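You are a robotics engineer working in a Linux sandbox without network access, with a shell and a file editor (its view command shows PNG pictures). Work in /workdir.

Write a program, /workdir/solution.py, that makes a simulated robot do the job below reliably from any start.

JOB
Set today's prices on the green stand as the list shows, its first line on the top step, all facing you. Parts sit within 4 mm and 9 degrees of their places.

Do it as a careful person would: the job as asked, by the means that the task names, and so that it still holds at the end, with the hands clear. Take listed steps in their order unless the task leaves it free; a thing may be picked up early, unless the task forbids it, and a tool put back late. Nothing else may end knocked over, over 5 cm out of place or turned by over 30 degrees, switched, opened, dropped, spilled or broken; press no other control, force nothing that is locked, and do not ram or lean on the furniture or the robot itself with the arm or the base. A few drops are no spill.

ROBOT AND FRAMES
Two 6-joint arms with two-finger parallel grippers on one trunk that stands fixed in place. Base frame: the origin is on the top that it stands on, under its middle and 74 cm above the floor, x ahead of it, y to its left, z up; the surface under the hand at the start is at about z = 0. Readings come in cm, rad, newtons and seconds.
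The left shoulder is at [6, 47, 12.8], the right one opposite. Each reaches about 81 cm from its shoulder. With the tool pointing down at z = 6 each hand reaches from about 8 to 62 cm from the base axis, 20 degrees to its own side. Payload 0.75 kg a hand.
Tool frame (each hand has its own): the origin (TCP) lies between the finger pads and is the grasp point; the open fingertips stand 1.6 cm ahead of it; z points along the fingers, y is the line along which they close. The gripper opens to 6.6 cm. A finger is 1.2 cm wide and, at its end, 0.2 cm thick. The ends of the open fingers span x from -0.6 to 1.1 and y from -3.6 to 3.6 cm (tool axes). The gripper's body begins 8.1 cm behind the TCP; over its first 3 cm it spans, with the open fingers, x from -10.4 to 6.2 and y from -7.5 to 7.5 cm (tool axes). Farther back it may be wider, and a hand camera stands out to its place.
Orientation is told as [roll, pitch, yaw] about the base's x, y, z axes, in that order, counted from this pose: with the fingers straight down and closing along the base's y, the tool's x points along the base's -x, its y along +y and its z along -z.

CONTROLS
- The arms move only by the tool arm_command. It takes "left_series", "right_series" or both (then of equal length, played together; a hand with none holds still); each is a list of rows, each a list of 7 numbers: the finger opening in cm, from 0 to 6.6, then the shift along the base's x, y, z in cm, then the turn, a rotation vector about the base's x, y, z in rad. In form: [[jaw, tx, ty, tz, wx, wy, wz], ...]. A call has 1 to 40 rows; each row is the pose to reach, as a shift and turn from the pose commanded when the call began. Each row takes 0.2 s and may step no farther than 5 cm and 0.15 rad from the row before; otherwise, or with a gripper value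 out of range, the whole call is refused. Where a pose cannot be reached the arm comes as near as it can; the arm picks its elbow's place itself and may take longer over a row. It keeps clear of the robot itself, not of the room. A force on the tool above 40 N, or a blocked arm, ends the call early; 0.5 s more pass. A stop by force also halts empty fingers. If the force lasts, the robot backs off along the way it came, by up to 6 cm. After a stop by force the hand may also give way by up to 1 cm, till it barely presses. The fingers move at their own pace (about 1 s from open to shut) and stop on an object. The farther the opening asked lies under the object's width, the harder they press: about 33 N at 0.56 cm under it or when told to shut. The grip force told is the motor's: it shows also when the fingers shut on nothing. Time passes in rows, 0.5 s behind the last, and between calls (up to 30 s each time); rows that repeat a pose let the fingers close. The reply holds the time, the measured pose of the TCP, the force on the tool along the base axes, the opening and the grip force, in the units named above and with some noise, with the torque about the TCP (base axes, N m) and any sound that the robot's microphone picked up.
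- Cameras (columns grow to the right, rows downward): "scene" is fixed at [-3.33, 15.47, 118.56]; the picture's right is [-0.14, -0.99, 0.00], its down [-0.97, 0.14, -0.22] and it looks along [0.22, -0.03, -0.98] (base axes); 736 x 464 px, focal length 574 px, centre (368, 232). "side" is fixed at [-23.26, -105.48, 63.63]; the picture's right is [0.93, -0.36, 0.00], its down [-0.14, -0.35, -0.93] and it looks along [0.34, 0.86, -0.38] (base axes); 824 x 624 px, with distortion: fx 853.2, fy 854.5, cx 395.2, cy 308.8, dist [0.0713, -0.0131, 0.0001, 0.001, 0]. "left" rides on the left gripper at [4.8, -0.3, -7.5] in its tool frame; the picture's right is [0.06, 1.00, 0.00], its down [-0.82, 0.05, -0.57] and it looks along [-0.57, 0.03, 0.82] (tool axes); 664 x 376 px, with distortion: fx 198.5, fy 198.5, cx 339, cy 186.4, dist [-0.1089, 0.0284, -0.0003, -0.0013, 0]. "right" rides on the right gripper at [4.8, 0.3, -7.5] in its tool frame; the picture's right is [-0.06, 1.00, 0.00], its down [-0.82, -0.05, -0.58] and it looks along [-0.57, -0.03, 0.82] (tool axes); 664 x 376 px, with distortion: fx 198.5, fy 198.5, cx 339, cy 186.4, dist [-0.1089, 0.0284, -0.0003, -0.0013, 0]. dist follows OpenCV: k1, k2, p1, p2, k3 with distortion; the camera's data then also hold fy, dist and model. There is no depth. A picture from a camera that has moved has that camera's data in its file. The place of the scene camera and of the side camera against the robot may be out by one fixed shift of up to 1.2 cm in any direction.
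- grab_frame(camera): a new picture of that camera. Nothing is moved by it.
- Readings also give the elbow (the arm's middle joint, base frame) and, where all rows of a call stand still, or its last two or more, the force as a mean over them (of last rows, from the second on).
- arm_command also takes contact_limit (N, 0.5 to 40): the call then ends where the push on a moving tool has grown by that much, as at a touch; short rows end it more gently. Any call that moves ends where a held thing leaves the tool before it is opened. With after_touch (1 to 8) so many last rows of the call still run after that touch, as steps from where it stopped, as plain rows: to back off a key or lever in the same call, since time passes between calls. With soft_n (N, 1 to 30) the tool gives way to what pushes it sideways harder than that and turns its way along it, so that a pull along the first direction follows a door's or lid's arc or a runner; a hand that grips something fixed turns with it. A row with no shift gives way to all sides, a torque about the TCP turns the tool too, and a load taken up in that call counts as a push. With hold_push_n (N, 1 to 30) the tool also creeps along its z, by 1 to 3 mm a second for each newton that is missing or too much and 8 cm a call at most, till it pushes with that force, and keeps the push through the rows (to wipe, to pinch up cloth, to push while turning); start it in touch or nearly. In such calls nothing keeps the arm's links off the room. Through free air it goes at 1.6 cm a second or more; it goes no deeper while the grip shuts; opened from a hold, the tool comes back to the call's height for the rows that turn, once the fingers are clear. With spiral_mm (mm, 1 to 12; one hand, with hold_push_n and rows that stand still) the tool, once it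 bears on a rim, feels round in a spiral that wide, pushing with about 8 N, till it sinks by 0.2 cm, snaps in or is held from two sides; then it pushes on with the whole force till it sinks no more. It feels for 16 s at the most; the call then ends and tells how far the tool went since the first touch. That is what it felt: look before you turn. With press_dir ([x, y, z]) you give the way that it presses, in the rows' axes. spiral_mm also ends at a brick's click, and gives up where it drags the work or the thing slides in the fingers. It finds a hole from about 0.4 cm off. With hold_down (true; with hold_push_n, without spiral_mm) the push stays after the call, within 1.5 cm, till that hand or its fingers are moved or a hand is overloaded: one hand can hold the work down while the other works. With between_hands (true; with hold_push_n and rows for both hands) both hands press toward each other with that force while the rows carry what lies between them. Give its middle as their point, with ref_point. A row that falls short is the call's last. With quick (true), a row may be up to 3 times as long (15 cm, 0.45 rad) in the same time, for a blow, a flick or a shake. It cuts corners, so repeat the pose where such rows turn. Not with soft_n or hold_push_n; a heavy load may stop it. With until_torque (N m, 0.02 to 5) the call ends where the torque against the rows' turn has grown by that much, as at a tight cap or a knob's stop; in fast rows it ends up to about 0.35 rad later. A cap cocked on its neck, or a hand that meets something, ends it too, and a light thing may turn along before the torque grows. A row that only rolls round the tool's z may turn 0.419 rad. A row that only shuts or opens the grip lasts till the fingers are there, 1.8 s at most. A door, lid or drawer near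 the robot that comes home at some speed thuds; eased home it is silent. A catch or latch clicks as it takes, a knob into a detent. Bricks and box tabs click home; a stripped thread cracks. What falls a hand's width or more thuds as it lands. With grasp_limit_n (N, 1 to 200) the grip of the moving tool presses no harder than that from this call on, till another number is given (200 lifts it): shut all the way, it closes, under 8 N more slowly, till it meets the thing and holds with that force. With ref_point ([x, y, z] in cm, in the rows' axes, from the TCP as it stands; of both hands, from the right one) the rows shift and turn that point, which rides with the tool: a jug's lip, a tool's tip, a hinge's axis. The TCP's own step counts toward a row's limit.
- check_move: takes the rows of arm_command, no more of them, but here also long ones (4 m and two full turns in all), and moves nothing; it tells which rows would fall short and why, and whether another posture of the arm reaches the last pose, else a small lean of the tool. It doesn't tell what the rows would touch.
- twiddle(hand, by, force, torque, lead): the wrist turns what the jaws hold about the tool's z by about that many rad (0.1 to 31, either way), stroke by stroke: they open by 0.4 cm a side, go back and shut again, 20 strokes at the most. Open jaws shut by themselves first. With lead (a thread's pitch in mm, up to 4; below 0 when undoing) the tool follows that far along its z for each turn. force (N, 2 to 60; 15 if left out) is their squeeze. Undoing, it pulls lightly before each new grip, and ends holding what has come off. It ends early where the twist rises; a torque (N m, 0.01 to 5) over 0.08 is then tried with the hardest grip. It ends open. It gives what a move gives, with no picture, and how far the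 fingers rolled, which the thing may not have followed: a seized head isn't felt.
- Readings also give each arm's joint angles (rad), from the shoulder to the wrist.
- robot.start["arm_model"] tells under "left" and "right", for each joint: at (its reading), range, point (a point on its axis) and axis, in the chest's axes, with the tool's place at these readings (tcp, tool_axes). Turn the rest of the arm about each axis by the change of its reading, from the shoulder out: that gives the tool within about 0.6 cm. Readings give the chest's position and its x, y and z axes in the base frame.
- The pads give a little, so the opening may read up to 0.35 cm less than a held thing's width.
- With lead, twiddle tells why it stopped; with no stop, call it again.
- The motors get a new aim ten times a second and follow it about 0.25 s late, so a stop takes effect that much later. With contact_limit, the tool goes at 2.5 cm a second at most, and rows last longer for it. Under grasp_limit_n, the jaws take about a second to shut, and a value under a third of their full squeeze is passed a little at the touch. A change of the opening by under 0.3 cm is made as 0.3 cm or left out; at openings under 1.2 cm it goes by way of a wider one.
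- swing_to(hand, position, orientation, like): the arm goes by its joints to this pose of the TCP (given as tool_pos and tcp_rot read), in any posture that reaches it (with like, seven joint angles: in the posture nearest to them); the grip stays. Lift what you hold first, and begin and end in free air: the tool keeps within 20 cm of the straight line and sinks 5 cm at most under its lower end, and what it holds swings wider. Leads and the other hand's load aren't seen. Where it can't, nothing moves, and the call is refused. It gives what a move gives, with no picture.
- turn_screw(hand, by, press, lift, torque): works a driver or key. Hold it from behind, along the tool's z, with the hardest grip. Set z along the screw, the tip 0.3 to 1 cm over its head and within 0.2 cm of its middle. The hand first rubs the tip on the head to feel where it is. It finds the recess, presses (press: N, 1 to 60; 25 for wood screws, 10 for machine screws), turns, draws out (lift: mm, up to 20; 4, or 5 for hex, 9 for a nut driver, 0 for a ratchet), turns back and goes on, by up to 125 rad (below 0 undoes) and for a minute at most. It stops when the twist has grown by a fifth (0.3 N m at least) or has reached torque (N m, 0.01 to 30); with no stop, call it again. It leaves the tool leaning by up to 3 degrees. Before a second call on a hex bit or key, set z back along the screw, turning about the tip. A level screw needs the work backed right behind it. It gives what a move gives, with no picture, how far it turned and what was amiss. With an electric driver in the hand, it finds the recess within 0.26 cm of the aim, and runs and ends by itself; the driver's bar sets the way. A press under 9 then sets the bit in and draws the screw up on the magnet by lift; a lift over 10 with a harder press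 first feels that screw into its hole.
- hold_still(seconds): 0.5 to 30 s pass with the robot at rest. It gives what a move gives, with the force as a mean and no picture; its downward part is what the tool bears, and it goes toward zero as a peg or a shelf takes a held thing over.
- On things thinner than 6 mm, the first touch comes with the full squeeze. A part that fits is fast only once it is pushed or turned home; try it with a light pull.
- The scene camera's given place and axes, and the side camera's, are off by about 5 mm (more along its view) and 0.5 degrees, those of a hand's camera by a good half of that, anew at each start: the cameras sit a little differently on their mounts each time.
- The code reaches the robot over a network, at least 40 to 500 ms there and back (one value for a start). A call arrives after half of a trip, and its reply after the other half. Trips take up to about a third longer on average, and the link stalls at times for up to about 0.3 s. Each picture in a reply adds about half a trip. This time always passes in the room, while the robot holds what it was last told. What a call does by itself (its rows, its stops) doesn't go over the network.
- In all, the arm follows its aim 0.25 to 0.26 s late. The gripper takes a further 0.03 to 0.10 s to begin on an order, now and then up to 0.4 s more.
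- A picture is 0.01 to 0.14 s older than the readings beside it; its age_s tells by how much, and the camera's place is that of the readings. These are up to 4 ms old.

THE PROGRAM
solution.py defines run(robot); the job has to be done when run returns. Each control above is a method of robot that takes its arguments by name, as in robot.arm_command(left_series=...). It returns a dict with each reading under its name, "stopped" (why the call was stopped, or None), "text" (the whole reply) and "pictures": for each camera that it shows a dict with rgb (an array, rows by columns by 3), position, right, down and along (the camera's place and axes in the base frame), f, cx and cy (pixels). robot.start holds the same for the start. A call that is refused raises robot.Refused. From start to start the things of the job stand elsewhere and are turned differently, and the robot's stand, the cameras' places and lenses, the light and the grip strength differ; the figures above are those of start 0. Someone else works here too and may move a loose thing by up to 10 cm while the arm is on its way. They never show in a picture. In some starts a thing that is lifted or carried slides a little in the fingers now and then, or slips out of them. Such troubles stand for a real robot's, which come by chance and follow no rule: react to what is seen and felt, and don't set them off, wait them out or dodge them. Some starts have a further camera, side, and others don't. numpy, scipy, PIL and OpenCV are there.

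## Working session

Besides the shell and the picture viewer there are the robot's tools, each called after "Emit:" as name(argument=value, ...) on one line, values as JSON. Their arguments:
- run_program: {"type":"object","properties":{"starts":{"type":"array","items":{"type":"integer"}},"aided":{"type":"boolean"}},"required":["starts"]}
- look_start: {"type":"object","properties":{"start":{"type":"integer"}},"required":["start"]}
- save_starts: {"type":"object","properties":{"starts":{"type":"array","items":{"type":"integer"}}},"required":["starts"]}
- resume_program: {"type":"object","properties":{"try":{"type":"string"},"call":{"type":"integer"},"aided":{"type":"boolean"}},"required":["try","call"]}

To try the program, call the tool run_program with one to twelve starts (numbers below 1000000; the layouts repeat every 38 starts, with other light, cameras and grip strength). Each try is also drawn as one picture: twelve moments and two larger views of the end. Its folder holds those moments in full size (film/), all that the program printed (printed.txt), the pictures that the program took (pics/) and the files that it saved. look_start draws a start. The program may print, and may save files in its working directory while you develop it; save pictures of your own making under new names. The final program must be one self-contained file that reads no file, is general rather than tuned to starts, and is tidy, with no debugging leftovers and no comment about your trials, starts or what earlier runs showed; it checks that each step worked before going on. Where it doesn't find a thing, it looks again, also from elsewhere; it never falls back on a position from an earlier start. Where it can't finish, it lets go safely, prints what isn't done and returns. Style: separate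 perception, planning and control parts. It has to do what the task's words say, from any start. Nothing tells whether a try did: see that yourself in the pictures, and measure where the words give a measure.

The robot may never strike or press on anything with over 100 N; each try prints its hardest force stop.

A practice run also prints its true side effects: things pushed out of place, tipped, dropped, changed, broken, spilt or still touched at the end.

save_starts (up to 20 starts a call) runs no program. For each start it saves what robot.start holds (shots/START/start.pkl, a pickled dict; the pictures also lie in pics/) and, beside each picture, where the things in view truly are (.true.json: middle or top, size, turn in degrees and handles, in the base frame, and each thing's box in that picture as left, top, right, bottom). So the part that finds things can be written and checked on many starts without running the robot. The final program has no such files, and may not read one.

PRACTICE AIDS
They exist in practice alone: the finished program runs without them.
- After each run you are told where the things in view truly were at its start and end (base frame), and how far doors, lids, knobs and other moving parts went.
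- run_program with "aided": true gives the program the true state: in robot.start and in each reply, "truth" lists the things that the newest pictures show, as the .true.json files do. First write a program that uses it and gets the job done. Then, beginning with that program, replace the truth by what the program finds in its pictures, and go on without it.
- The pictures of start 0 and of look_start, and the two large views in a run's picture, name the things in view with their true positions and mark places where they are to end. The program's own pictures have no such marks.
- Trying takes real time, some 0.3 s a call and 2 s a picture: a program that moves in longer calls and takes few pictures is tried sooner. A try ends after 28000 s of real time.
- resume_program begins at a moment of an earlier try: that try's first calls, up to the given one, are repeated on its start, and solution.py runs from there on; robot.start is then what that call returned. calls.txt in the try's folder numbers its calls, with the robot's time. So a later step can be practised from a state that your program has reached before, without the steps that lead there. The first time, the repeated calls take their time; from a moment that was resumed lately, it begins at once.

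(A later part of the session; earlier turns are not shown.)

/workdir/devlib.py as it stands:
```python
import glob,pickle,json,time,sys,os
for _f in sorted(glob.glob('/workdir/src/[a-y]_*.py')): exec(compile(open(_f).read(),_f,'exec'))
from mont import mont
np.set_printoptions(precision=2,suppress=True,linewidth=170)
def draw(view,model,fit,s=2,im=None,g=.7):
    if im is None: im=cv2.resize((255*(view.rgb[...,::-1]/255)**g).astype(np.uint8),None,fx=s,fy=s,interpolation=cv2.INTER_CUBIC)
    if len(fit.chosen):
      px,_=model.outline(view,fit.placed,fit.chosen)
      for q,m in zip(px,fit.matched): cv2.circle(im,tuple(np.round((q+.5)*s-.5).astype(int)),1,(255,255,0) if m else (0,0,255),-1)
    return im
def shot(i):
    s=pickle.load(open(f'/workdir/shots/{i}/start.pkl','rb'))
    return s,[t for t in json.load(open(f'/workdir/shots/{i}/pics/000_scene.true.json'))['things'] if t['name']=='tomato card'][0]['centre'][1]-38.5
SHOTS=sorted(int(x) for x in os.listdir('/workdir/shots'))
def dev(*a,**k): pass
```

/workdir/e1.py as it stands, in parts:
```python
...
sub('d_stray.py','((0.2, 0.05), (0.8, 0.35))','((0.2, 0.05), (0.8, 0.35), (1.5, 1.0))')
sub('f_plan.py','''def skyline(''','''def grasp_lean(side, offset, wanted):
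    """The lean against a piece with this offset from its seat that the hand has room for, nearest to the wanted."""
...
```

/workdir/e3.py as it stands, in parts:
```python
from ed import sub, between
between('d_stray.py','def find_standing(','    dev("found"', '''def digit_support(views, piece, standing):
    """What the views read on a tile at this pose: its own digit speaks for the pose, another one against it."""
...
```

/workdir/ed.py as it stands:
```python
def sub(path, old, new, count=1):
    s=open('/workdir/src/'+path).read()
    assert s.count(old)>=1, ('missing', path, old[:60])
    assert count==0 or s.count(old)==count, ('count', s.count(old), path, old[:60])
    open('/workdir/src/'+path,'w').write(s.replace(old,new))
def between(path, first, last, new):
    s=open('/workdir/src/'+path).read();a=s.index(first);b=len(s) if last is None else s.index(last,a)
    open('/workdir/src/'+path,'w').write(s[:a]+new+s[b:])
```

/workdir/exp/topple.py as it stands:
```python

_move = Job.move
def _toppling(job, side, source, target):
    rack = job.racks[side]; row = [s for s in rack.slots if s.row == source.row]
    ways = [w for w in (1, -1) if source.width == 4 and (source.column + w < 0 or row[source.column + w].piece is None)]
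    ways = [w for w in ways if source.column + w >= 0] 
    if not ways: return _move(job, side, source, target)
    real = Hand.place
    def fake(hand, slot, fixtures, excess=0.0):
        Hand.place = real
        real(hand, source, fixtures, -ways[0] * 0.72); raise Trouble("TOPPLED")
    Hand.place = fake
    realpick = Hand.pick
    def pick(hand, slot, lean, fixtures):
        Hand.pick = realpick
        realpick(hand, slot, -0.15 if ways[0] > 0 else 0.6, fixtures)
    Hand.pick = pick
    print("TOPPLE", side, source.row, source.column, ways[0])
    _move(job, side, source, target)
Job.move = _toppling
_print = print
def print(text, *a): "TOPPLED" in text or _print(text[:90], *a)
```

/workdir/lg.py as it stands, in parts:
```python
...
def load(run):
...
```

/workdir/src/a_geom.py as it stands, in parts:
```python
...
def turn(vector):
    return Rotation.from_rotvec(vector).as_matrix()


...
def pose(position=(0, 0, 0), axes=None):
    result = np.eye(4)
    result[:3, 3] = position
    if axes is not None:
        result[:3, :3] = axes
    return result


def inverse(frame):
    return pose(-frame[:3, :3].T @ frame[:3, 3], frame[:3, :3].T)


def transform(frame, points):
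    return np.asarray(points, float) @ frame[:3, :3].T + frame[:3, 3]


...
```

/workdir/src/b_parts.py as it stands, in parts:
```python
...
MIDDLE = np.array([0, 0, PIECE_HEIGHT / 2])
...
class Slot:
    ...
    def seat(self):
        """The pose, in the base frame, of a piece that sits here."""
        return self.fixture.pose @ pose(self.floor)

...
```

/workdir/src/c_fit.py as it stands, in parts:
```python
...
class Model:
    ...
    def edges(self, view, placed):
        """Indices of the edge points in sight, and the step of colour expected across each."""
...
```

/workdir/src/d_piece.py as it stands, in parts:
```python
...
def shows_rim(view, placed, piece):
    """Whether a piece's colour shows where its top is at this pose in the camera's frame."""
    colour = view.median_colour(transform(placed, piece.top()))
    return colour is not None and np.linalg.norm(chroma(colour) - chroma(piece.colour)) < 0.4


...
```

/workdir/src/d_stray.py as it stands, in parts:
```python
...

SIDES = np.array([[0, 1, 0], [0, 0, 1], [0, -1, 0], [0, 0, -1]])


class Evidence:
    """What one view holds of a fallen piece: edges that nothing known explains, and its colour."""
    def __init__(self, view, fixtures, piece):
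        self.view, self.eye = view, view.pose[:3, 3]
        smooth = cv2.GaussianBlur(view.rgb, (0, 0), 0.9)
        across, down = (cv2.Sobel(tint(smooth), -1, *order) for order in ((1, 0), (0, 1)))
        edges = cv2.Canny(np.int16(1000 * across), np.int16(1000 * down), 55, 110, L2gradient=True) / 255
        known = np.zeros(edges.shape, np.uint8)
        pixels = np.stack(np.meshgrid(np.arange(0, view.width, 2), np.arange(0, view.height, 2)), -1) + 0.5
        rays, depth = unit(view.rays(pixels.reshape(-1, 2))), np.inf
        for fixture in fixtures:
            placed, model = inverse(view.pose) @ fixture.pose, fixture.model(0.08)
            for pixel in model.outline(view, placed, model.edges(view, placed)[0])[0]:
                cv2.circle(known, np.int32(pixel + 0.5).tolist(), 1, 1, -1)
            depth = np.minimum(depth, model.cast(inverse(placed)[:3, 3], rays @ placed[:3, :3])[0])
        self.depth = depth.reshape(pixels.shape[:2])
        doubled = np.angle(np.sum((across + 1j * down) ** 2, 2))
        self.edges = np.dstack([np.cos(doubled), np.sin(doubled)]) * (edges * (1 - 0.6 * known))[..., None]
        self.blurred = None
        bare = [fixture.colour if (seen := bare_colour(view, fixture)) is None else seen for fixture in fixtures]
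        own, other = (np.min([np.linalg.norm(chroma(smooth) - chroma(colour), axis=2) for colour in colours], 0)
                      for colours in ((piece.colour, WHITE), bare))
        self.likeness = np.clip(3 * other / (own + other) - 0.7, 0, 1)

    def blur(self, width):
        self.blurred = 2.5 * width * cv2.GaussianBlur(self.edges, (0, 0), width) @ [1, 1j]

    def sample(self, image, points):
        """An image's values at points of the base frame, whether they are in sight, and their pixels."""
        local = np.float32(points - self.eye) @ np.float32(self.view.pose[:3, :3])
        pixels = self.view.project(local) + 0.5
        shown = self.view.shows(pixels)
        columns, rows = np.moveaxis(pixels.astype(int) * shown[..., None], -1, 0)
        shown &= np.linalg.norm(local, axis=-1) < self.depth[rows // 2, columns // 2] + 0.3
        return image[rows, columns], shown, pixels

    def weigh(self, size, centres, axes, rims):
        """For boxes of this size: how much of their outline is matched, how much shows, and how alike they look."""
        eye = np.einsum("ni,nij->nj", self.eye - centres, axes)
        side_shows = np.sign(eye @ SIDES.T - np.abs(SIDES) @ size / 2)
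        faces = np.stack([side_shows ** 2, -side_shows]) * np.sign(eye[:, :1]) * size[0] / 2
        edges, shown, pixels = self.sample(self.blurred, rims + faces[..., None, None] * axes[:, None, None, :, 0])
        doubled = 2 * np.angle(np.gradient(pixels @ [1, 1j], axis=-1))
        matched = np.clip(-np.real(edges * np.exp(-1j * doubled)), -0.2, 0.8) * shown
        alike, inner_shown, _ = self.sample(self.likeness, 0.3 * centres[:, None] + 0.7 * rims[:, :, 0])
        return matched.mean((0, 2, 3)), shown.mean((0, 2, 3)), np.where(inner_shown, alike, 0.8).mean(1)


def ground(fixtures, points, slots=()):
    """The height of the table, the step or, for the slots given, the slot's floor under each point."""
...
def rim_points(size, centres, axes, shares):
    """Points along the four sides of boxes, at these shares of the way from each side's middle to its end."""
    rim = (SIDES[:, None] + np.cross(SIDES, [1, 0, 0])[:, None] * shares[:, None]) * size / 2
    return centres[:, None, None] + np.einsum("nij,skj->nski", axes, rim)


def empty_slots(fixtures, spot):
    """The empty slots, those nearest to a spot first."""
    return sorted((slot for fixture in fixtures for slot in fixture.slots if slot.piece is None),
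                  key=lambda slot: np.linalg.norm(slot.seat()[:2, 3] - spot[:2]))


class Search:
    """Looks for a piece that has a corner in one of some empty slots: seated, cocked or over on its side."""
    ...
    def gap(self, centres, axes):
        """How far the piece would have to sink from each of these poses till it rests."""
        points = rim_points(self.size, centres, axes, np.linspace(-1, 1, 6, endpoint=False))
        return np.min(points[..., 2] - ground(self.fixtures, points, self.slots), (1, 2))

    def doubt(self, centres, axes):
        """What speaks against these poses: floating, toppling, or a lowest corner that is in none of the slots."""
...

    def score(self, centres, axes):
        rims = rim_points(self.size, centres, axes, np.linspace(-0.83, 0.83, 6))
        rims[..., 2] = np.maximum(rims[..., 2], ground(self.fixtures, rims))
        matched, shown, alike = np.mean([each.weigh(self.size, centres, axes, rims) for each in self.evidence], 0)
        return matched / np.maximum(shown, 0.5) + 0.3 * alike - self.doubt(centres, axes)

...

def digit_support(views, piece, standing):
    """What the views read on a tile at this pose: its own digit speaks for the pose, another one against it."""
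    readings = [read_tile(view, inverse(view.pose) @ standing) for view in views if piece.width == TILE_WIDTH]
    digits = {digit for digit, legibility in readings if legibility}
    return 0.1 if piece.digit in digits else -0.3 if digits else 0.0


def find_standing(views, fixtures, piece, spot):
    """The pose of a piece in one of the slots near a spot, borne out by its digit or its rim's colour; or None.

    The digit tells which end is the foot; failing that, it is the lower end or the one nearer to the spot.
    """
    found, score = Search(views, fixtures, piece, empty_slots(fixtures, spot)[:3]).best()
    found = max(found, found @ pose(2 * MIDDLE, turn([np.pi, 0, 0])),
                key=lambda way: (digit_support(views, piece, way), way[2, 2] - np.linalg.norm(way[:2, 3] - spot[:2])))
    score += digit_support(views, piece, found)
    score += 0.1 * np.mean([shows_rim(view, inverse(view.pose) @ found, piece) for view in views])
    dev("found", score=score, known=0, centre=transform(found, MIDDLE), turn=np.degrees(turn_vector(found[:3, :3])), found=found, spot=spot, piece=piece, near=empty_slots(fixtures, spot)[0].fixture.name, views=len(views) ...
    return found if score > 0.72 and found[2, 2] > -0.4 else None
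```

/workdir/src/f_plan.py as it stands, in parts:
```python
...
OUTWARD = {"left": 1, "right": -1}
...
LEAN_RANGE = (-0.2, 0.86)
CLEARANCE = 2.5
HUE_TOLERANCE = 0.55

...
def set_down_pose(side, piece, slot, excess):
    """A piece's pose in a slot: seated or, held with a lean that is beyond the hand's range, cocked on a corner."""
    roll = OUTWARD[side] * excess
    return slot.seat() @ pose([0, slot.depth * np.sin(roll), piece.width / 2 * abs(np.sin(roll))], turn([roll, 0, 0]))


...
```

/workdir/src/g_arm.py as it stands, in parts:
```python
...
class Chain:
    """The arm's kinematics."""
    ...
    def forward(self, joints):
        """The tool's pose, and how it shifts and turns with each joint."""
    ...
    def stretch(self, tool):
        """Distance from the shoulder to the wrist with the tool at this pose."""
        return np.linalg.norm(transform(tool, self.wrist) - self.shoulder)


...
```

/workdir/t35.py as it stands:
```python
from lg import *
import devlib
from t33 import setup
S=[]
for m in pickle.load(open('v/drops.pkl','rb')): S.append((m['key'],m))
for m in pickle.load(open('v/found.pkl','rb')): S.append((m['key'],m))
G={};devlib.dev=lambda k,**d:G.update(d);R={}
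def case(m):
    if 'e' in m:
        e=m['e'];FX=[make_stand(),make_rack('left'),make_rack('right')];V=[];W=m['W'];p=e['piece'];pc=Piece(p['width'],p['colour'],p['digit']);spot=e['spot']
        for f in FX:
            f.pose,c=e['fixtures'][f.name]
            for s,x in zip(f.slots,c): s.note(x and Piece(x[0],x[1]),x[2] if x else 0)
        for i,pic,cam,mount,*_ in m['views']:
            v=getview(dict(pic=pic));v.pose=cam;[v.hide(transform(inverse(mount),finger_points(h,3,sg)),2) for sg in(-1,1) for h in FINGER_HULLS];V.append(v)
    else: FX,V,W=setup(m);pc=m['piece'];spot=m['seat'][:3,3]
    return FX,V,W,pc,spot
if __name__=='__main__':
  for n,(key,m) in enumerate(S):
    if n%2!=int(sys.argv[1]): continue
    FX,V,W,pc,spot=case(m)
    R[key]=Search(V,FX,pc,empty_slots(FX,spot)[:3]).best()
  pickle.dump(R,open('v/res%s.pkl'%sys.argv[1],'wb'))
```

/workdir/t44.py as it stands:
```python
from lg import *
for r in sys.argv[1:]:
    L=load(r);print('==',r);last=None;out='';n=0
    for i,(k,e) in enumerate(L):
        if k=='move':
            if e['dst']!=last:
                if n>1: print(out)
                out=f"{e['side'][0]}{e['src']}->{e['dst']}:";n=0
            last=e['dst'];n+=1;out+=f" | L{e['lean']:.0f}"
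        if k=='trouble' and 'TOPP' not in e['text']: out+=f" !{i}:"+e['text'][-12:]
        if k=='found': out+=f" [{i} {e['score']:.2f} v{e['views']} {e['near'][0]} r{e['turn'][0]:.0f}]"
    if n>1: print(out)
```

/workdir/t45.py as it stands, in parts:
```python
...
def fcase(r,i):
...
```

View /workdir/v/a.png

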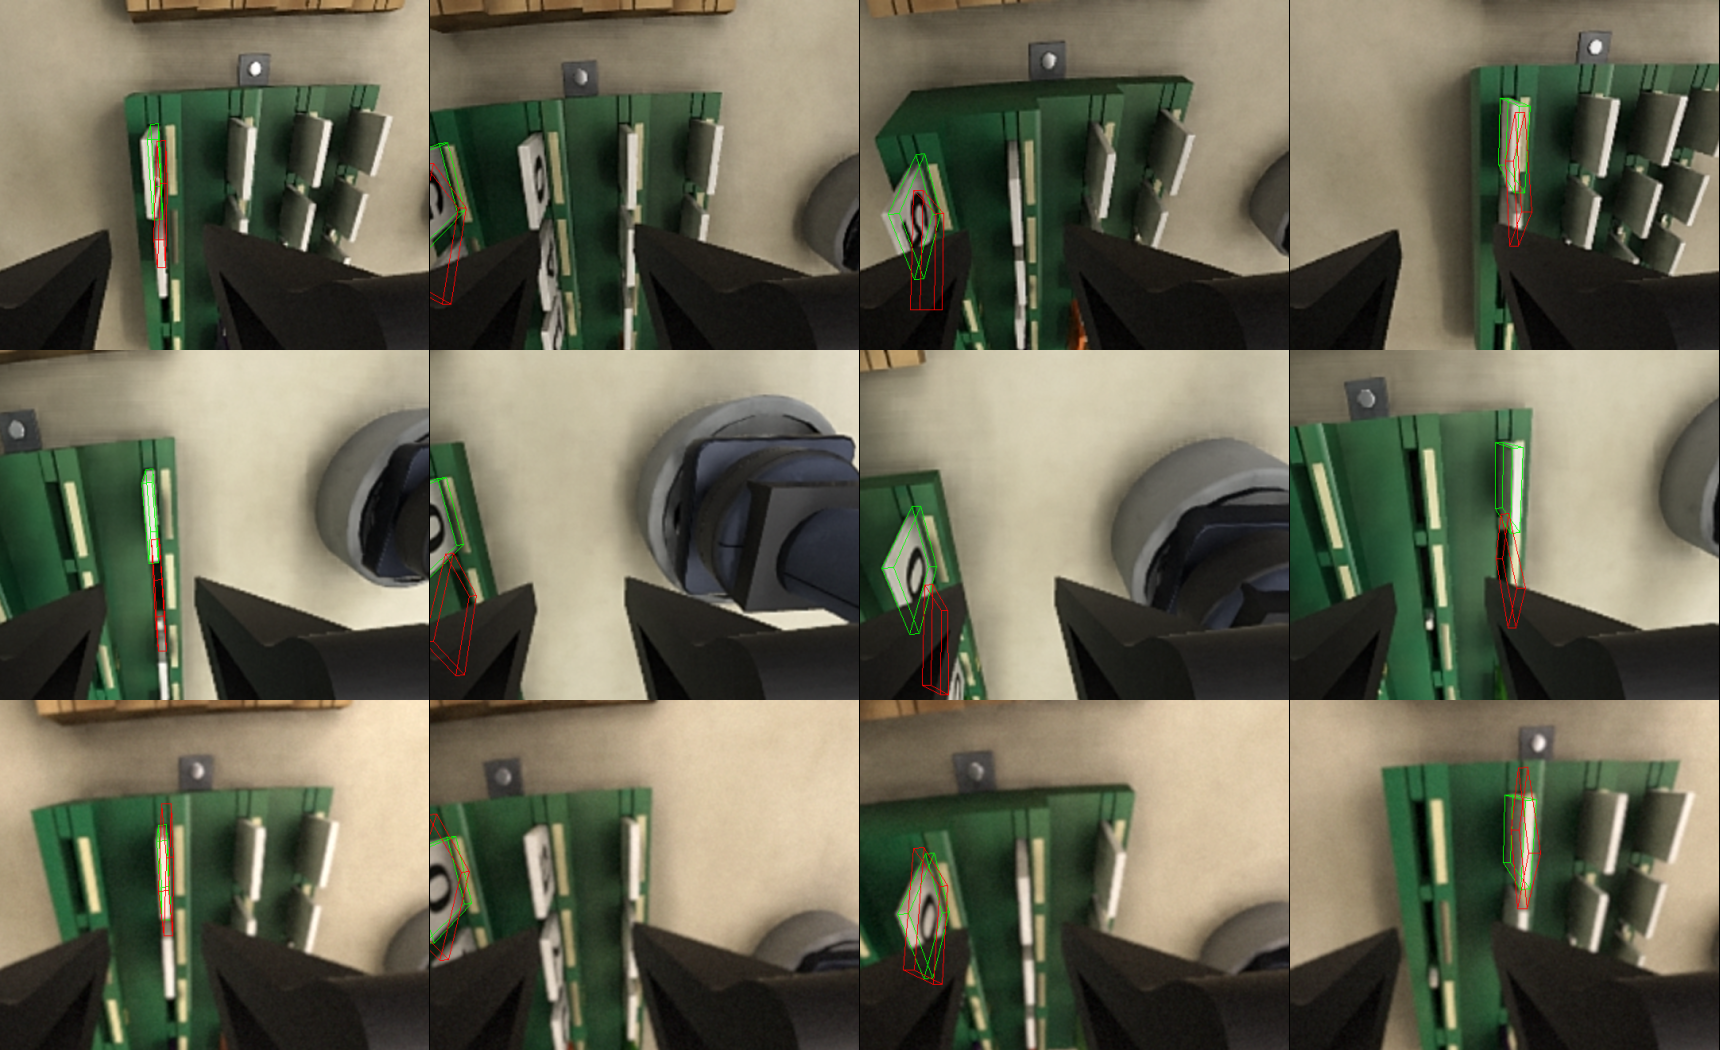

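```bash
cd /workdir && cat > e5.py <<'E'
from ed import sub, between
sub('d_stray.py','''SIDES = np.array([[0, 1, 0], [0, 0, 1], [0, -1, 0], [0, 0, -1]])
''','''SIDES = np.array([[0, 1, 0], [0, 0, 1], [0, -1, 0], [0, 0, -1]])
BLURS = (2.2, 1.4, 0.9)
RESTING_WAYS = ((0.12, 0.0, 0.02), (0.8, 0.0, 0.35), (1.2, 1.25, 0.2), (1.2, -1.25, 0.2))
''')
between('d_stray.py','        self.edges = np.dstack','        bare = [','''        edges = np.dstack([np.cos(doubled), np.sin(doubled)]) * (edges * (1 - 0.6 * known))[..., None]
        self.edges = {blur: 2.5 * blur * cv2.GaussianBlur(edges, (0, 0), blur) @ [1, 1j] for blur in BLURS}
''')
between('d_stray.py','    def blur(self','    def sample(','')
sub('d_stray.py','def weigh(self, size, centres, axes, rims):','def weigh(self, size, centres, axes, rims, blur):')
sub('d_stray.py','self.sample(self.blurred, rims','self.sample(self.edges[blur], rims')
between('d_stray.py','    def score(self','def digit_support(','''    def score(self, centres, axes, blur):
        rims = rim_points(self.size, centres, axes, np.linspace(-0.83, 0.83, 6))
        rims[..., 2] = np.maximum(rims[..., 2], ground(self.fixtures, rims))
        matched, shown, alike = np.mean([each.weigh(self.size, centres, axes, rims, blur) for each in self.evidence], 0)
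        return matched / np.maximum(shown, 0.5) + 0.3 * alike - self.doubt(centres, axes)

    def guesses(self, slot, shift, roll, sway, count=1000):
        """Poses at rest in a slot, scattered by a shift along it and a sway round a roll; the best come first."""
        angles = self.dice.normal([roll, 0, 0], [sway, 0.12, 0.04], (count, 3))
        axes = slot.seat()[:3, :3] @ turn(angles * [0, 1, 1]) @ turn(angles * [1, 0, 0])
        centres = self.dice.normal(slot.seat()[:3, 3], [0.15, shift, 0], (count, 3)) + axes @ MIDDLE * [1, 0.3, 1]
        centres[:, 2] -= self.gap(centres, axes)
        best = np.argsort(-self.score(centres, axes, BLURS[0]))
        return centres[best], axes[best]

    def climb(self, centres, axes, stride, blur):
        """Try small changes to each pose and keep the best of each; the best poses come first."""
        steps = self.dice.normal(0, stride, (len(centres), 200 // len(centres), 6))
        steps[:, 0] = 0
        centres = (centres[:, None] + steps[..., :3]).reshape(-1, 3)
        axes = turn(steps[..., 3:].reshape(-1, 3) / 3) @ np.repeat(axes, steps.shape[1], 0)
        scores = self.score(centres, axes, blur).reshape(steps.shape[:2])
        best = (scores.argmax(1) + steps.shape[1] * np.arange(len(scores)))[np.argsort(-scores.max(1))]
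        return centres[best], axes[best]

    def candidates(self):
        """For each slot and way to rest in it, the best pose and its score, with either end as the foot."""
        for slot, way in itertools.product(self.slots, RESTING_WAYS):
            centres, axes = self.guesses(slot, *way)
            for blur, keep in zip(BLURS, (8, 4, 2)):
                for stride in np.geomspace(0.07, 0.02, 6) * blur:
                    centres, axes = self.climb(centres[:keep], axes[:keep], stride, blur)
            for ends in ([1, 1, 1], [1, -1, -1]):
                yield pose(centres[0], axes[0] * ends) @ pose(-MIDDLE), self.score(centres, axes, BLURS[-1])[0]


''')
between('d_stray.py','def find_standing(','    dev("found"', '''def find_standing(views, fixtures, piece, spot):
    """The pose of a piece in one of the slots near a spot, borne out by its digit or its rim's colour; or None.

    The digit tells which end is the foot; failing that, it is the lower end or the one nearer to the spot.
    """
    rated = []
    for found, score in Search(views, fixtures, piece, empty_slots(fixtures, spot)[:3]).candidates():
        score += digit_support(views, piece, found)
        score += 0.05 * np.mean([shows_rim(view, inverse(view.pose) @ found, piece) for view in views])
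        rated.append((found, score + 0.02 * (found[2, 2] - np.linalg.norm(found[:2, 3] - spot[:2]))))
    found, score = max(rated, key=lambda candidate: candidate[1])
''')
E
python e5.py; cat > t46.py <<'E'
"""all search cases -> cached candidates"""
from t35 import *
from t45 import fcase
def cases():
    for key,m in S: yield key,(lambda m=m:(*case(m),m['t']))
    for r in ('020_start2','020_start31','021_start2','021_start31','021_start23','021_start11'):
        L=load(r)
        T0=[t for t in L[0][1]['reply']['truth'] if t['name']=='tomato card'][0]['centre'][1]-38.5
        for i,(k,e) in enumerate(L):
            if k=='found':
                def f(r=r,i=i,e=e,T0=T0):
                    FX,V,pc,spot,found,truth=fcase(r,i)
                    fx=[f for f in FX if f.name==e['near']][0]
                    W=pose({'g':[24,5+T0,0],'l':[21,33.5+T0,0],'r':[23.6,-23.5+T0,0]}[fx.name[0]])@inverse(fx.pose)
                    name='number %s tile'%'zero one two three four five six seven eight nine'.split()[pc.digit]
                    known=[transform(W@s.seat(),MIDDLE) for s in fx.slots if s.piece]
                    c=[t for t in truth if t['name']==name and all(np.linalg.norm(t['centre']-q)>1 for q in known) and np.linalg.norm((t['centre']-transform(W,spot))[:2])<8]
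                    return FX,V,W,pc,spot,(c[0] if c else dict(centre=[0,0,0],tilt=99))
                yield f'{r}:{i}',f
if __name__=='__main__':
  R={}
  for n,(key,f) in enumerate(cases()):
    if n%2!=int(sys.argv[1]): continue
    FX,V,W,pc,spot,t=f();C=[];t0=time.time()
    for P,sc in Search(V,FX,pc,empty_slots(FX,spot)[:3]).candidates():
        Q=W@P
        C.append(dict(P=P,sc=sc,dig=digit_support(V,pc,P),rim=np.mean([shows_rim(v,inverse(v.pose)@P,pc) for v in V]),up=P[2,2],far=np.linalg.norm(P[:2,3]-spot[:2]),e=transform(Q,MIDDLE)-t['centre'],tilt=np.degrees(np.arccos(Q[2,2]))))
    R[key]=dict(C=C,t=t,w=pc.width,time=time.time()-t0)
  pickle.dump(R,open('v/res%s.pkl'%sys.argv[1],'wb'))
E
cat > t47.py <<'E'
import pickle,numpy as np,sys
R={**pickle.load(open('v/res0.pkl','rb')),**pickle.load(open('v/res1.pkl','rb'))}
print(len(R),np.mean([r['time'] for r in R.values()]))
def ev(dw,rw,uw,fw,show):
    T=[];F=[]
    for k,r in sorted(R.items()):
        good=lambda c:np.abs(c['e']).max()<.45 and abs(c['tilt']-r['t']['tilt'])<8
        s=lambda c:c['sc']+dw*c['dig']+rw*c['rim']+uw*c['up']-fw*c['far']
        b=max(r['C'],key=s);g=[c for c in r['C'] if good(c)]
        if good(b): T.append(s(b))
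        else:
            F.append(s(b))
            if show and (g or s(b)>.66 or r['t']['tilt']<80): print(k,r['w'],'%.2f'%s(b),b['e'].round(2),'%.0f/%d'%(b['tilt'],r['t']['tilt']),'true',[round(float(s(c)),2) for c in g][:3])
    print((dw,rw,uw,fw),len(T),np.sort(T)[:8].round(2),np.sort(F)[-8:].round(2))
ev(1,.05,.02,.02,1)
for a in ((1.5,.05,.02,.02),(1.5,0,.02,.02),(1.5,.1,.02,.02),(1.5,0,.03,.01)): ev(*a,0)
E
nproc; (timeout 570 python t46.py 0 & timeout 570 python t46.py 1; wait); python t47.py
```

```text
2
250 3.279710762023926
013_start33:518 4.0 0.62 [ 0.64 -0.12  1.04] 25/75 true []
014_start37:2303 4.0 0.68 [-0.98  0.2   0.75] 84/90 true []
014_start37:2316 4.0 0.70 [-1.08  1.37  1.82] 14/90 true []
014_start37:2329 4.0 0.66 [-1.26  1.37  1.81] 10/90 true []
014_start37:782 4.0 0.61 [5.12 0.36 2.56] 37/0 true []
014_start77:876 8.0 0.75 [ 0.16 -0.07  0.54] 7/0 true [0.74]
021_start11:1937 4.0 0.65 [-0.17 -0.23  1.04] 55/0 true [0.5]
021_start23:2413 4.0 0.62 [-0.06 -0.39  0.7 ] 55/0 true [0.53]
021_start23:708 4.0 0.66 [16.19 -0.5   3.82] 113/99 true []
021_start2:2586 4.0 0.49 [-0.4  -0.63  0.8 ] 41/4 true []
(1, 0.05, 0.02, 0.02) 185 [0.7  0.73 0.73 0.74 0.75 0.75 0.76 0.76] [0.63 0.65 0.65 0.66 0.66 0.68 0.7  0.75]
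(1.5, 0.05, 0.02, 0.02) 185 [0.7  0.73 0.73 0.74 0.75 0.75 0.76 0.76] [0.63 0.65 0.65 0.66 0.66 0.68 0.7  0.75]
(1.5, 0, 0.02, 0.02) 185 [0.68 0.69 0.7  0.7  0.7  0.7  0.71 0.72] [0.6  0.6  0.64 0.64 0.64 0.67 0.67 0.71]
(1.5, 0.1, 0.02, 0.02) 185 [0.71 0.75 0.78 0.78 0.79 0.8  0.8  0.8 ] [0.67 0.67 0.69 0.69 0.7  0.71 0.74 0.78]
(1.5, 0, 0.03, 0.01) 183 [0.69 0.71 0.71 0.72 0.72 0.72 0.74 0.74] [0.67 0.68 0.68 0.69 0.7  0.74 0.76 0.8 ]
```

```bash
cd /workdir && cat > e6.py <<'E'
from ed import sub, between
between('f_plan.py','''    """A piece's pose in a slot: seated or''','''    return slot.seat() @ pose([0, slot.depth''','''    """A piece's pose in a slot: seated or, if held with a lean beyond the hand's range, cocked on a corner.

    Past its tipping point it is laid almost on its side, so that it does not tumble on.
    """
    roll = OUTWARD[side] * (excess if abs(excess) < TIPPING_ROLL else np.sign(excess) * LYING_ROLL)
''')
sub('f_plan.py','CLEARANCE = 2.5\n','TIPPING_ROLL, LYING_ROLL = 0.56, 1.12\nCLEARANCE = 2.5\n')
E
python e6.py; sed -i 's/ways = \[w for w in ways if source.column + w >= 0\] /ways = [w for w in ways[::-1] if source.column + w >= 0]/' exp/topple.py; cat src/[a-z]_*.py exp/topple.py > solution.py; python -m py_compile solution.py
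```

```text
(no output)
```

Emit:
run_program(starts=[3,31,29,26], aided=true)

```text
start 3: the program ran to its end; ended at 1415 s after 863 calls; force stops 1, the hardest at 40 N; side effects: none; picture: runs/022_start3/film.png
truly, at the start (base frame, cm): tomato card middle [26.2, 38.5, 5.7], turned -90.0 degrees; number one tile middle [21.0, 31.5, 4.5], turned -90.0 degrees; number two tile middle [15.8, -16.5, 3.3], turned -90.0 degrees; number five tile middle [21.0, 26.5, 4.5], turned -90.0 degrees; aubergine card middle [26.2, -28.5, 5.7], turned -90.0 degrees; number one tile middle [21.0, -16.5, 4.5], turned -90.0 degrees; number four tile middle [15.8, 31.5, 3.3], turned -90.0 degrees; number zero tile middle [15.8, 26.5, 3.3], turned -90.0 degrees; carrot card middle [21.0, 38.5, 4.5], turned -90.0 degrees; number zero tile middle [15.8, -21.5, 3.3], turned -90.0 degrees; number seven tile middle [31.4, -21.5, 6.9], turned -90.0 degrees; number five tile middle [26.2, -16.5, 5.7], turned -90.0 degrees; lime card middle [21.0, -28.5, 4.5], turned -90.0 degrees; number zero tile middle [26.2, -21.5, 5.7], turned -90.0 degrees; number eight tile middle [26.2, 31.5, 5.7], turned -90.0 degrees; number zero tile middle [31.4, -16.5, 6.9], turned -90.0 degrees
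truly, at the end (base frame, cm): tomato card middle [31.8, 13.6, 10.0], turned -90.0 degrees; number one tile middle [20.4, 34.6, 4.6], turned 136.0 degrees; number two tile middle [15.8, -16.5, 3.3], turned -90.0 degrees; number five tile middle [21.4, -5.3, 5.6], turned -90.0 degrees; aubergine card middle [26.6, 13.5, 7.8], turned -90.0 degrees; number one tile middle [26.5, 5.5, 7.8], turned -90.0 degrees; number four tile middle [26.6, 0.0, 7.8], turned -90.0 degrees; number zero tile middle [21.4, 5.6, 5.6], turned -90.0 degrees; carrot card middle [21.4, 13.6, 5.6], turned -90.0 degrees; number zero tile middle [16.2, -5.4, 3.4], turned -90.0 degrees; number seven tile middle [21.5, 0.0, 5.6], turned -90.0 degrees; number five tile middle [31.8, -5.3, 10.0], turned -91.0 degrees; lime card middle [16.2, 13.6, 3.4], turned -90.0 degrees; number zero tile middle [16.2, 5.4, 3.4], turned -90.0 degrees; number eight tile middle [16.2, -0.1, 3.4], turned -90.0 degrees; number zero tile middle [31.4, -16.6, 6.9], turned -90.0 degrees
TOPPLE right 0 1 1
TOPPLE left 0 1 -1
A step failed: the left arm was stopped: out of reach.
A step failed: the left arm was stopped: out of reach.
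TOPPLE right 3 0 1
A step failed: the left arm was stopped: out of reach.
TOPPLE right 0 0 1
A step failed: the left arm was stopped: out of reach.
TOPPLE left 1 1 -1
A step failed: the left arm was stopped: stopped in row 5 (left hand): the force on the to
A step failed: the lost piece is not seen standing where the fingers could take it.
TOPPLE right 2 0 1
Not done: slot 4 of step 3 of the green stand is empty.
Not done: slot 2 of step 4 of the green stand is empty.
Not done: slot 3 of step 4 of the green stand is empty.
cpu 105

start 31: the program ran to its end; ended at 1583 s after 927 calls; force stops 1, the hardest at 43 N; side effects: none; picture: runs/022_start31/film.png
truly, at the start (base frame, cm): tomato card middle [26.2, 28.5, 5.7], turned -90.0 degrees; number one tile middle [21.0, 21.5, 4.5], turned -90.0 degrees; number two tile middle [15.8, -26.5, 3.3], turned -90.0 degrees; number five tile middle [21.0, 16.5, 4.5], turned -90.0 degrees; aubergine card middle [26.2, -38.5, 5.7], turned -90.0 degrees; number one tile middle [21.0, -26.5, 4.5], turned -90.0 degrees; number four tile middle [15.8, 21.5, 3.3], turned -90.0 degrees; number zero tile middle [15.8, 16.5, 3.3], turned -90.0 degrees; carrot card middle [21.0, 28.5, 4.5], turned -90.0 degrees; number zero tile middle [15.8, -31.5, 3.3], turned -90.0 degrees; number seven tile middle [31.4, -31.5, 6.9], turned -90.0 degrees; number five tile middle [26.2, -26.5, 5.7], turned -90.0 degrees; lime card middle [21.0, -38.5, 4.5], turned -90.0 degrees; number zero tile middle [26.2, -31.5, 5.7], turned -90.0 degrees; number eight tile middle [26.2, 21.5, 5.7], turned -90.0 degrees; number zero tile middle [31.4, -26.5, 6.9], turned -90.0 degrees
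truly, at the end (base frame, cm): tomato card middle [31.8, 3.6, 10.0], turned -90.0 degrees; number one tile middle [26.6, -4.5, 7.8], turned -90.0 degrees; number two tile middle [31.8, -10.2, 10.0], turned -90.0 degrees; number five tile middle [21.3, -15.3, 5.6], turned -90.0 degrees; aubergine card middle [25.8, -38.5, 5.7], turned -90.0 degrees; number one tile middle [31.8, -4.6, 10.0], turned -90.0 degrees; number four tile middle [26.6, -10.1, 7.8], turned -90.0 degrees; number zero tile middle [16.1, -4.4, 3.4], turned -90.0 degrees; carrot card middle [21.4, 3.5, 5.6], turned -90.0 degrees; number zero tile middle [26.6, -15.4, 7.8], turned -90.0 degrees; number seven tile middle [21.4, -10.0, 5.6], turned -90.0 degrees; number five tile middle [31.8, -15.3, 10.0], turned -90.0 degrees; lime card middle [16.2, 3.4, 3.4], turned -90.0 degrees; number zero tile middle [16.2, -15.3, 3.4], turned -90.0 degrees; number eight tile middle [16.2, -10.0, 3.4], turned -90.0 degrees; number zero tile middle [21.5, -4.4, 5.6], turned -90.0 degrees
TOPPLE right 3 1 -1
TOPPLE left 0 1 -1
TOPPLE left 1 1 -1
A step failed: the left arm was stopped: out of reach.
TOPPLE right 0 1 1
A step failed: the right arm was stopped: out of reach.
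TOPPLE right 0 0 1
A step failed: the right arm was stopped: out of reach.
TOPPLE right 2 0 1
A step failed: the right arm was stopped: stopped in row 5 (right hand): the force on the 
Not done: slot 1 of step 3 of the green stand is empty.
cpu 131

start 29: the program ran to its end; ended at 1353 s after 999 calls; force stops 2, the hardest at 45 N; side effects: none; picture: runs/022_start29/film.png
truly, at the start (base frame, cm): tomato card middle [26.2, 43.5, 5.7], turned -90.0 degrees; number one tile middle [21.0, 36.5, 4.5], turned -90.0 degrees; number two tile middle [15.8, -11.5, 3.3], turned -90.0 degrees; number five tile middle [21.0, 31.5, 4.5], turned -90.0 degrees; aubergine card middle [26.2, -23.5, 5.7], turned -90.0 degrees; number one tile middle [21.0, -11.5, 4.5], turned -90.0 degrees; number four tile middle [15.8, 36.5, 3.3], turned -90.0 degrees; number zero tile middle [15.8, 31.5, 3.3], turned -90.0 degrees; carrot card middle [21.0, 43.5, 4.5], turned -90.0 degrees; number zero tile middle [15.8, -16.5, 3.3], turned -90.0 degrees; number seven tile middle [31.4, -16.5, 6.9], turned -90.0 degrees; number five tile middle [26.2, -11.5, 5.7], turned -90.0 degrees; lime card middle [21.0, -23.5, 4.5], turned -90.0 degrees; number zero tile middle [26.2, -16.5, 5.7], turned -90.0 degrees; number eight tile middle [26.2, 36.5, 5.7], turned -90.0 degrees; number zero tile middle [31.4, -11.5, 6.9], turned -90.0 degrees
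truly, at the end (base frame, cm): tomato card middle [31.8, 18.5, 10.0], turned -90.0 degrees; number one tile middle [31.8, 10.6, 10.0], turned -90.0 degrees; number two tile middle [31.6, 4.9, 10.0], turned -90.0 degrees; number five tile middle [31.8, -0.3, 10.0], turned -90.0 degrees; aubergine card middle [26.6, 18.5, 7.8], turned -90.0 degrees; number one tile middle [26.5, 10.4, 7.8], turned -90.0 degrees; number four tile middle [15.8, 36.5, 3.3], turned -90.0 degrees; number zero tile middle [21.4, 10.6, 5.6], turned -90.0 degrees; carrot card middle [21.4, 18.6, 5.6], turned -90.0 degrees; number zero tile middle [16.2, -0.3, 3.4], turned -90.0 degrees; number seven tile middle [21.5, 4.9, 5.6], turned -90.0 degrees; number five tile middle [21.4, -0.3, 5.6], turned -90.0 degrees; lime card middle [16.2, 18.4, 3.4], turned -90.0 degrees; number zero tile middle [16.2, 10.5, 3.4], turned -90.0 degrees; number eight tile middle [16.2, 4.9, 3.4], turned -90.0 degrees; number zero tile middle [26.5, -0.4, 7.8], turned -90.0 degrees
TOPPLE right 0 1 1
TOPPLE right 2 0 1
A step failed: the right arm was stopped: stopped in row 6 (right hand): the force on the 
TOPPLE right 3 0 1
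A step failed: the right arm was stopped: stopped in row 5 (right hand): the force on the 
TOPPLE left 0 1 -1
A step failed: the right arm was stopped: out of reach.
TOPPLE right 0 0 1
A step failed: the right arm was stopped: out of reach.
A step failed: the lost piece is not seen standing where the fingers could take it.
TOPPLE left 1 1 -1
Not done: slot 3 of step 3 of the green stand is empty.
Not done: slot 3 of step 4 of the green stand is empty.
cpu 129

start 26: the program ran to its end; ended at 1765 s after 998 calls; force stops 1, the hardest at 44 N; side effects: none; picture: runs/022_start26/film.png
truly, at the start (base frame, cm): tomato card middle [26.2, 33.5, 5.7], turned -90.0 degrees; number one tile middle [21.0, 26.5, 4.5], turned -90.0 degrees; number two tile middle [15.8, -21.5, 3.3], turned -90.0 degrees; number five tile middle [21.0, 21.5, 4.5], turned -90.0 degrees; aubergine card middle [26.2, -33.5, 5.7], turned -90.0 degrees; number one tile middle [21.0, -21.5, 4.5], turned -90.0 degrees; number four tile middle [15.8, 26.5, 3.3], turned -90.0 degrees; number zero tile middle [15.8, 21.5, 3.3], turned -90.0 degrees; carrot card middle [21.0, 33.5, 4.5], turned -90.0 degrees; number zero tile middle [15.8, -26.5, 3.3], turned -90.0 degrees; number seven tile middle [31.4, -26.5, 6.9], turned -90.0 degrees; number five tile middle [26.2, -21.5, 5.7], turned -90.0 degrees; lime card middle [21.0, -33.5, 4.5], turned -90.0 degrees; number zero tile middle [26.2, -26.5, 5.7], turned -90.0 degrees; number eight tile middle [26.2, 26.5, 5.7], turned -90.0 degrees; number zero tile middle [31.4, -21.5, 6.9], turned -90.0 degrees
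truly, at the end (base frame, cm): tomato card middle [31.8, 8.5, 10.0], turned -90.0 degrees; number one tile middle [32.0, 0.5, 10.0], turned -90.0 degrees; number two tile middle [31.8, -5.1, 10.0], turned -91.0 degrees; number five tile middle [21.4, -10.2, 5.6], turned -90.0 degrees; aubergine card middle [26.6, 8.5, 7.8], turned -90.0 degrees; number one tile middle [26.6, 0.5, 7.8], turned -90.0 degrees; number four tile middle [26.6, -5.0, 7.8], turned -90.0 degrees; number zero tile middle [21.4, 0.5, 5.6], turned -90.0 degrees; carrot card middle [21.4, 8.5, 5.6], turned -90.0 degrees; number zero tile middle [16.2, -10.3, 3.4], turned -90.0 degrees; number seven tile middle [21.4, -5.1, 5.6], turned -90.0 degrees; number five tile middle [31.8, -10.4, 10.0], turned -90.0 degrees; lime card middle [16.2, 8.6, 3.4], turned -90.0 degrees; number zero tile middle [16.1, 0.5, 3.4], turned -90.0 degrees; number eight tile middle [16.2, -5.0, 3.4], turned -90.0 degrees; number zero tile middle [26.6, -10.4, 7.8], turned -90.0 degrees
TOPPLE right 0 1 1
A step failed: the right arm was stopped: out of reach.
TOPPLE left 0 1 -1
A step failed: the left arm was stopped: out of reach.
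TOPPLE right 3 0 1
A step failed: the right arm was stopped: stopped in row 4 (right hand): the force on the 
TOPPLE left 1 1 -1
A step failed: the left arm was stopped: out of reach.
TOPPLE right 0 0 1
TOPPLE right 2 0 1
A step failed: the lost piece is not seen standing where the fingers could take it.
Not done: slot 4 of step 4 of the green stand is empty.
cpu 143
```

```bash
cd /workdir && sed -i 's/if n>1: print(out)/if n>1 or "[" in out: print(out)/' t44.py; python t44.py 022_start3 022_start31 022_start29 022_start26
```

```text
== 022_start3
r(0, 1)->(0, 3): | L6 [489 0.87 v4 r r71] | L-32 [611 0.90 v4 r r0] | L10 [816 0.87 v4 g r1]
l(0, 1)->(2, 2): | L9 [1447 0.85 v4 l r70] | L58 !1503:out of reach !1512:out of reach [1663 0.85 v4 l r-0] | L13 [1768 0.83 v4 g r-1] !1770:out of reach !1772:out of reach
l(1, 1)->(3, 1): | L6 !1867:measured one [1954 0.65 v4 l r-46] [1967 0.65 v4 l r-35] [1980 0.63 v4 l r-49] !1981:ould take it
r(2, 0)->(3, 3): | L6 [2081 0.87 v4 r r69] | L-30 [2173 0.87 v4 r r1] | L10 [2277 0.81 v4 g r1]
== 022_start31
r(3, 1)->(1, 2): | L6 [842 0.89 v4 r r-69] | L58 [941 0.91 v4 r r1] | L10 [1040 0.89 v4 g r0]
l(0, 1)->(2, 2): | L33 [1134 0.89 v4 l r71] | L59 [1247 0.87 v4 l r-1] | L37 [1353 0.83 v4 g r3]
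l(1, 1)->(2, 1): | L21 [1446 0.85 v4 l r71] | L59 [1559 0.89 v4 l r-0] | L25 [1664 0.88 v4 g r0] !1666:out of reach
r(0, 1)->(2, 3): | L6 !1693:out of reach [1761 0.90 v4 r r-1] | L6 [1867 0.90 v4 g r0]
r(0, 0)->(3, 2): | L6 !2056:out of reach [2123 0.92 v4 r r1] | L6 [2236 0.85 v4 g r1]
r(2, 0)->(3, 3): | L6 !2305:measured one [2380 0.91 v4 r r0] | L6 [2472 0.83 v4 g r2]
== 022_start29
r(0, 1)->(0, 3): | L6 [388 0.84 v4 r r69] | L-30 [485 0.90 v4 r r17] | L10 [598 0.84 v4 g r0]
r(2, 0)->(1, 3): | L6 !899:measured one [960 0.88 v4 r r0] | L6 [1059 0.80 v4 g r-1] | L10 [1200 0.84 v4 g r1]
r(3, 0)->(2, 3): | L9 !1802:measured one [1870 0.87 v4 r r0] | L9 [1968 0.85 v4 g r2] !1970:out of reach
r(0, 0)->(3, 2): | L30 !2011:out of reach [2092 0.89 v4 r r1] | L30 [2201 0.70 v4 g r2] [2214 0.46 v4 r r-47] [2227 0.52 v4 r r-62] !2228:ould take it
l(1, 1)->(3, 1): | L6 [2431 0.81 v4 l r71] | L59 [2537 0.86 v4 l r-1] | L10 [2643 0.83 v4 g r-2]
== 022_start26
r(0, 1)->(0, 3): | L6 !351:out of reach [419 0.93 v4 r r1] | L6 [523 0.83 v4 g r1]
l(0, 1)->(2, 2): | L21 [1019 0.86 v4 l r71] | L59 [1139 0.90 v4 l r-1] | L25 !1236:out of reach [1237 0.90 v3 g r-1]
r(3, 0)->(2, 3): | L6 !1440:measured one [1514 0.96 v4 r r-0] | L6 [1613 0.85 v4 g r1]
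l(1, 1)->(3, 1): | L15 [1701 0.82 v4 l r71] | L59 [1814 0.90 v4 l r-2] | L19 !1911:out of reach [1912 0.92 v3 g r0]
r(0, 0)->(3, 2): | L6 [2012 0.85 v4 r r69] | L-30 [2116 0.92 v4 r r17] | L10 [2208 0.86 v4 g r0]
r(2, 0)->(3, 3): | L6 [2403 0.84 v4 r r71] | L-32 [2495 0.88 v4 r r-0] | L10 [2594 0.69 v4 g r2] [2607 0.41 v4 r r-46] [2620 0.51 v4 r r-64] !2621:ould take it
```

```bash
cd /workdir && for a in "022_start3 1855 1868" "022_start31 2295 2306" "022_start29 888 900" ; do echo == $a; python lg.py $a steer force trouble held | cut -c1-200; done; echo; python lg.py 022_start3 1765 1800 move trouble arm_command| cut -c1-200; python - <<'E'
from lg import *
L=load('022_start3')
for i in range(1755,1775):
    k,e=L[i]
    if k=='arm_command': print(i,list(e['args'])[0],len(list(e['args'].values())[0]),e['reply']['left_tool_pos'],[l[:330] for l in e['reply']['text'].split('\n') if 'reach' in l])
E
python t45.py 022_start29:2201 022_start26:2594 2>&1 | tail -3
```

```text
== 022_start3 1855 1868
1855 held c1 foot0 step[ 0.12 -0.62  0.01]
1856 steer [-0.63  0.10 -3.65 |  0.8   1.3   0.0]
1857 force force=[-0.1 10.1 34.6] over=2.45 aim=1.11
1862 held c1 foot0 step[ 0.13 -0.62  0.01]
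1863 steer [ 0.50  0.51 -3.69 |  1.0   0.8   0.9]
1864 force force=[-3.  10.3 36.3] over=2.49 aim=1.1
1867 trouble text=the left arm was stopped: stopped in row 5 (left hand): the force on the tool passed its limit at 40 N (the readings are from after the stop); the commanded pose is now the measured 
== 022_start31 2295 2306
2295 force force=[ 1.8  0.4 23.6] over=0.84 aim=0.36
2300 held c1 foot0 step[-0.   -0.04 -0.09]
2301 steer [-0.42 -0.22 -2.05 | -0.7   1.2  -0.0]
2302 force force=[ 2.4  6.8 34.3] over=0.85 aim=0.38
2305 trouble text=the right arm was stopped: stopped in row 5 (right hand): the force on the tool passed its limit at 43 N (the readings are from after the stop); the commanded pose is now the measure
== 022_start29 888 900
888 steer [ 0.44 -0.17  0.19 |  0.0  -0.5  -0.0]
893 held c2 foot1 step[-0.05  0.06 -2.78]
894 steer [ 0.25 -0.09  0.26 |  0.2   0.0  -0.7]
895 steer [ 0.25 -0.09 -2.54 |  0.2   0.0  -0.7]
896 force force=[-1.8  1.5 11.4] over=1.34 aim=inf
899 trouble text=the right arm was stopped: stopped in row 6 (right hand): the force on the tool passed its limit at 40 N (the readings are from after the stop); the commanded pose is now the measured

1770 trouble text=the left arm was stopped: out of reach
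1772 trouble text=the left arm was stopped: out of reach
1773 move side=left src=(1, 1) dst=(3, 1) lean=6.0
1756 left_series 6 [26.79, -0.13, 20.16] []
1759 left_series 6 [19.03, -0.41, 15.52] []
1762 left_series 6 [21.48, 3.26, 16.61] []
1765 left_series 7 [30.48, -1.33, 19.39] []
1769 left_series 22 [30.46, -1.29, 19.48] ['left hand out of reach, approached as far as the arm can: row 1 (row 1: the arm is stretched; short by 0.6 cm and 0.0 rad)']
1771 left_series 22 [30.42, -1.17, 19.87] ['left hand out of reach, approached as far as the arm can: row 2 (row 2: the arm is stretched; short by 0.6 cm and 0.0 rad)']
1774 left_series 15 [20.64, 30.73, 15.73] []
    [e.blur(w) for e in S.evidence];print(w,[S.score(transform(P,MIDDLE)[None],P[None,:3,:3])[0].round(2) for P in (seat,found)],end=' ')
     ^^^^^^
AttributeError: 'Evidence' object has no attribute 'blur'
```

```bash
cd /workdir && python - <<'E'
from lg import *
for r in ('022_start3','022_start29','022_start26','018_start183'):
    L=load(r);s=L[0][1]['reply'];ch={d:Chain(s,d) for d in OUTWARD};c=ch['left']
    print(np.linalg.norm(c.points[2]-c.points[1])+np.linalg.norm(c.points[4]-c.points[2]),end=' ')
    ok=[];bad=[]
    for k,e in L:
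        if k=='arm_command':
            d=list(e['args'])[0][:-7];q=np.array(e['reply'][d+'_joint angles'])[Chain.TURNING];st=ch[d].stretch(ch[d].forward(q)[0])
            (bad if 'out of reach' in e['reply']['text'] else ok).append(round(float(st),1))
    print(sorted(ok)[-12:],bad)
E
```

```text
60.589063425275555 [55.9, 56.4, 56.5, 56.8, 57.0, 57.2, 57.7, 57.8, 58.3, 58.6, 59.1, 60.6] [13.0, 12.5, 60.6, 60.6]
60.58964599481354 [55.9, 55.9, 56.2, 56.3, 56.3, 56.5, 57.3, 57.8, 57.9, 58.0, 60.5, 60.5] [60.6, 60.5]
60.59367402212651 [55.4, 55.6, 56.1, 56.1, 56.5, 56.7, 56.8, 56.8, 56.9, 59.3, 59.4, 60.6] [12.0, 60.5, 60.2]
60.590793948237604 [54.3, 54.3, 54.5, 54.6, 54.6, 54.9, 55.7, 55.8, 55.9, 56.1, 56.7, 57.3] []
```

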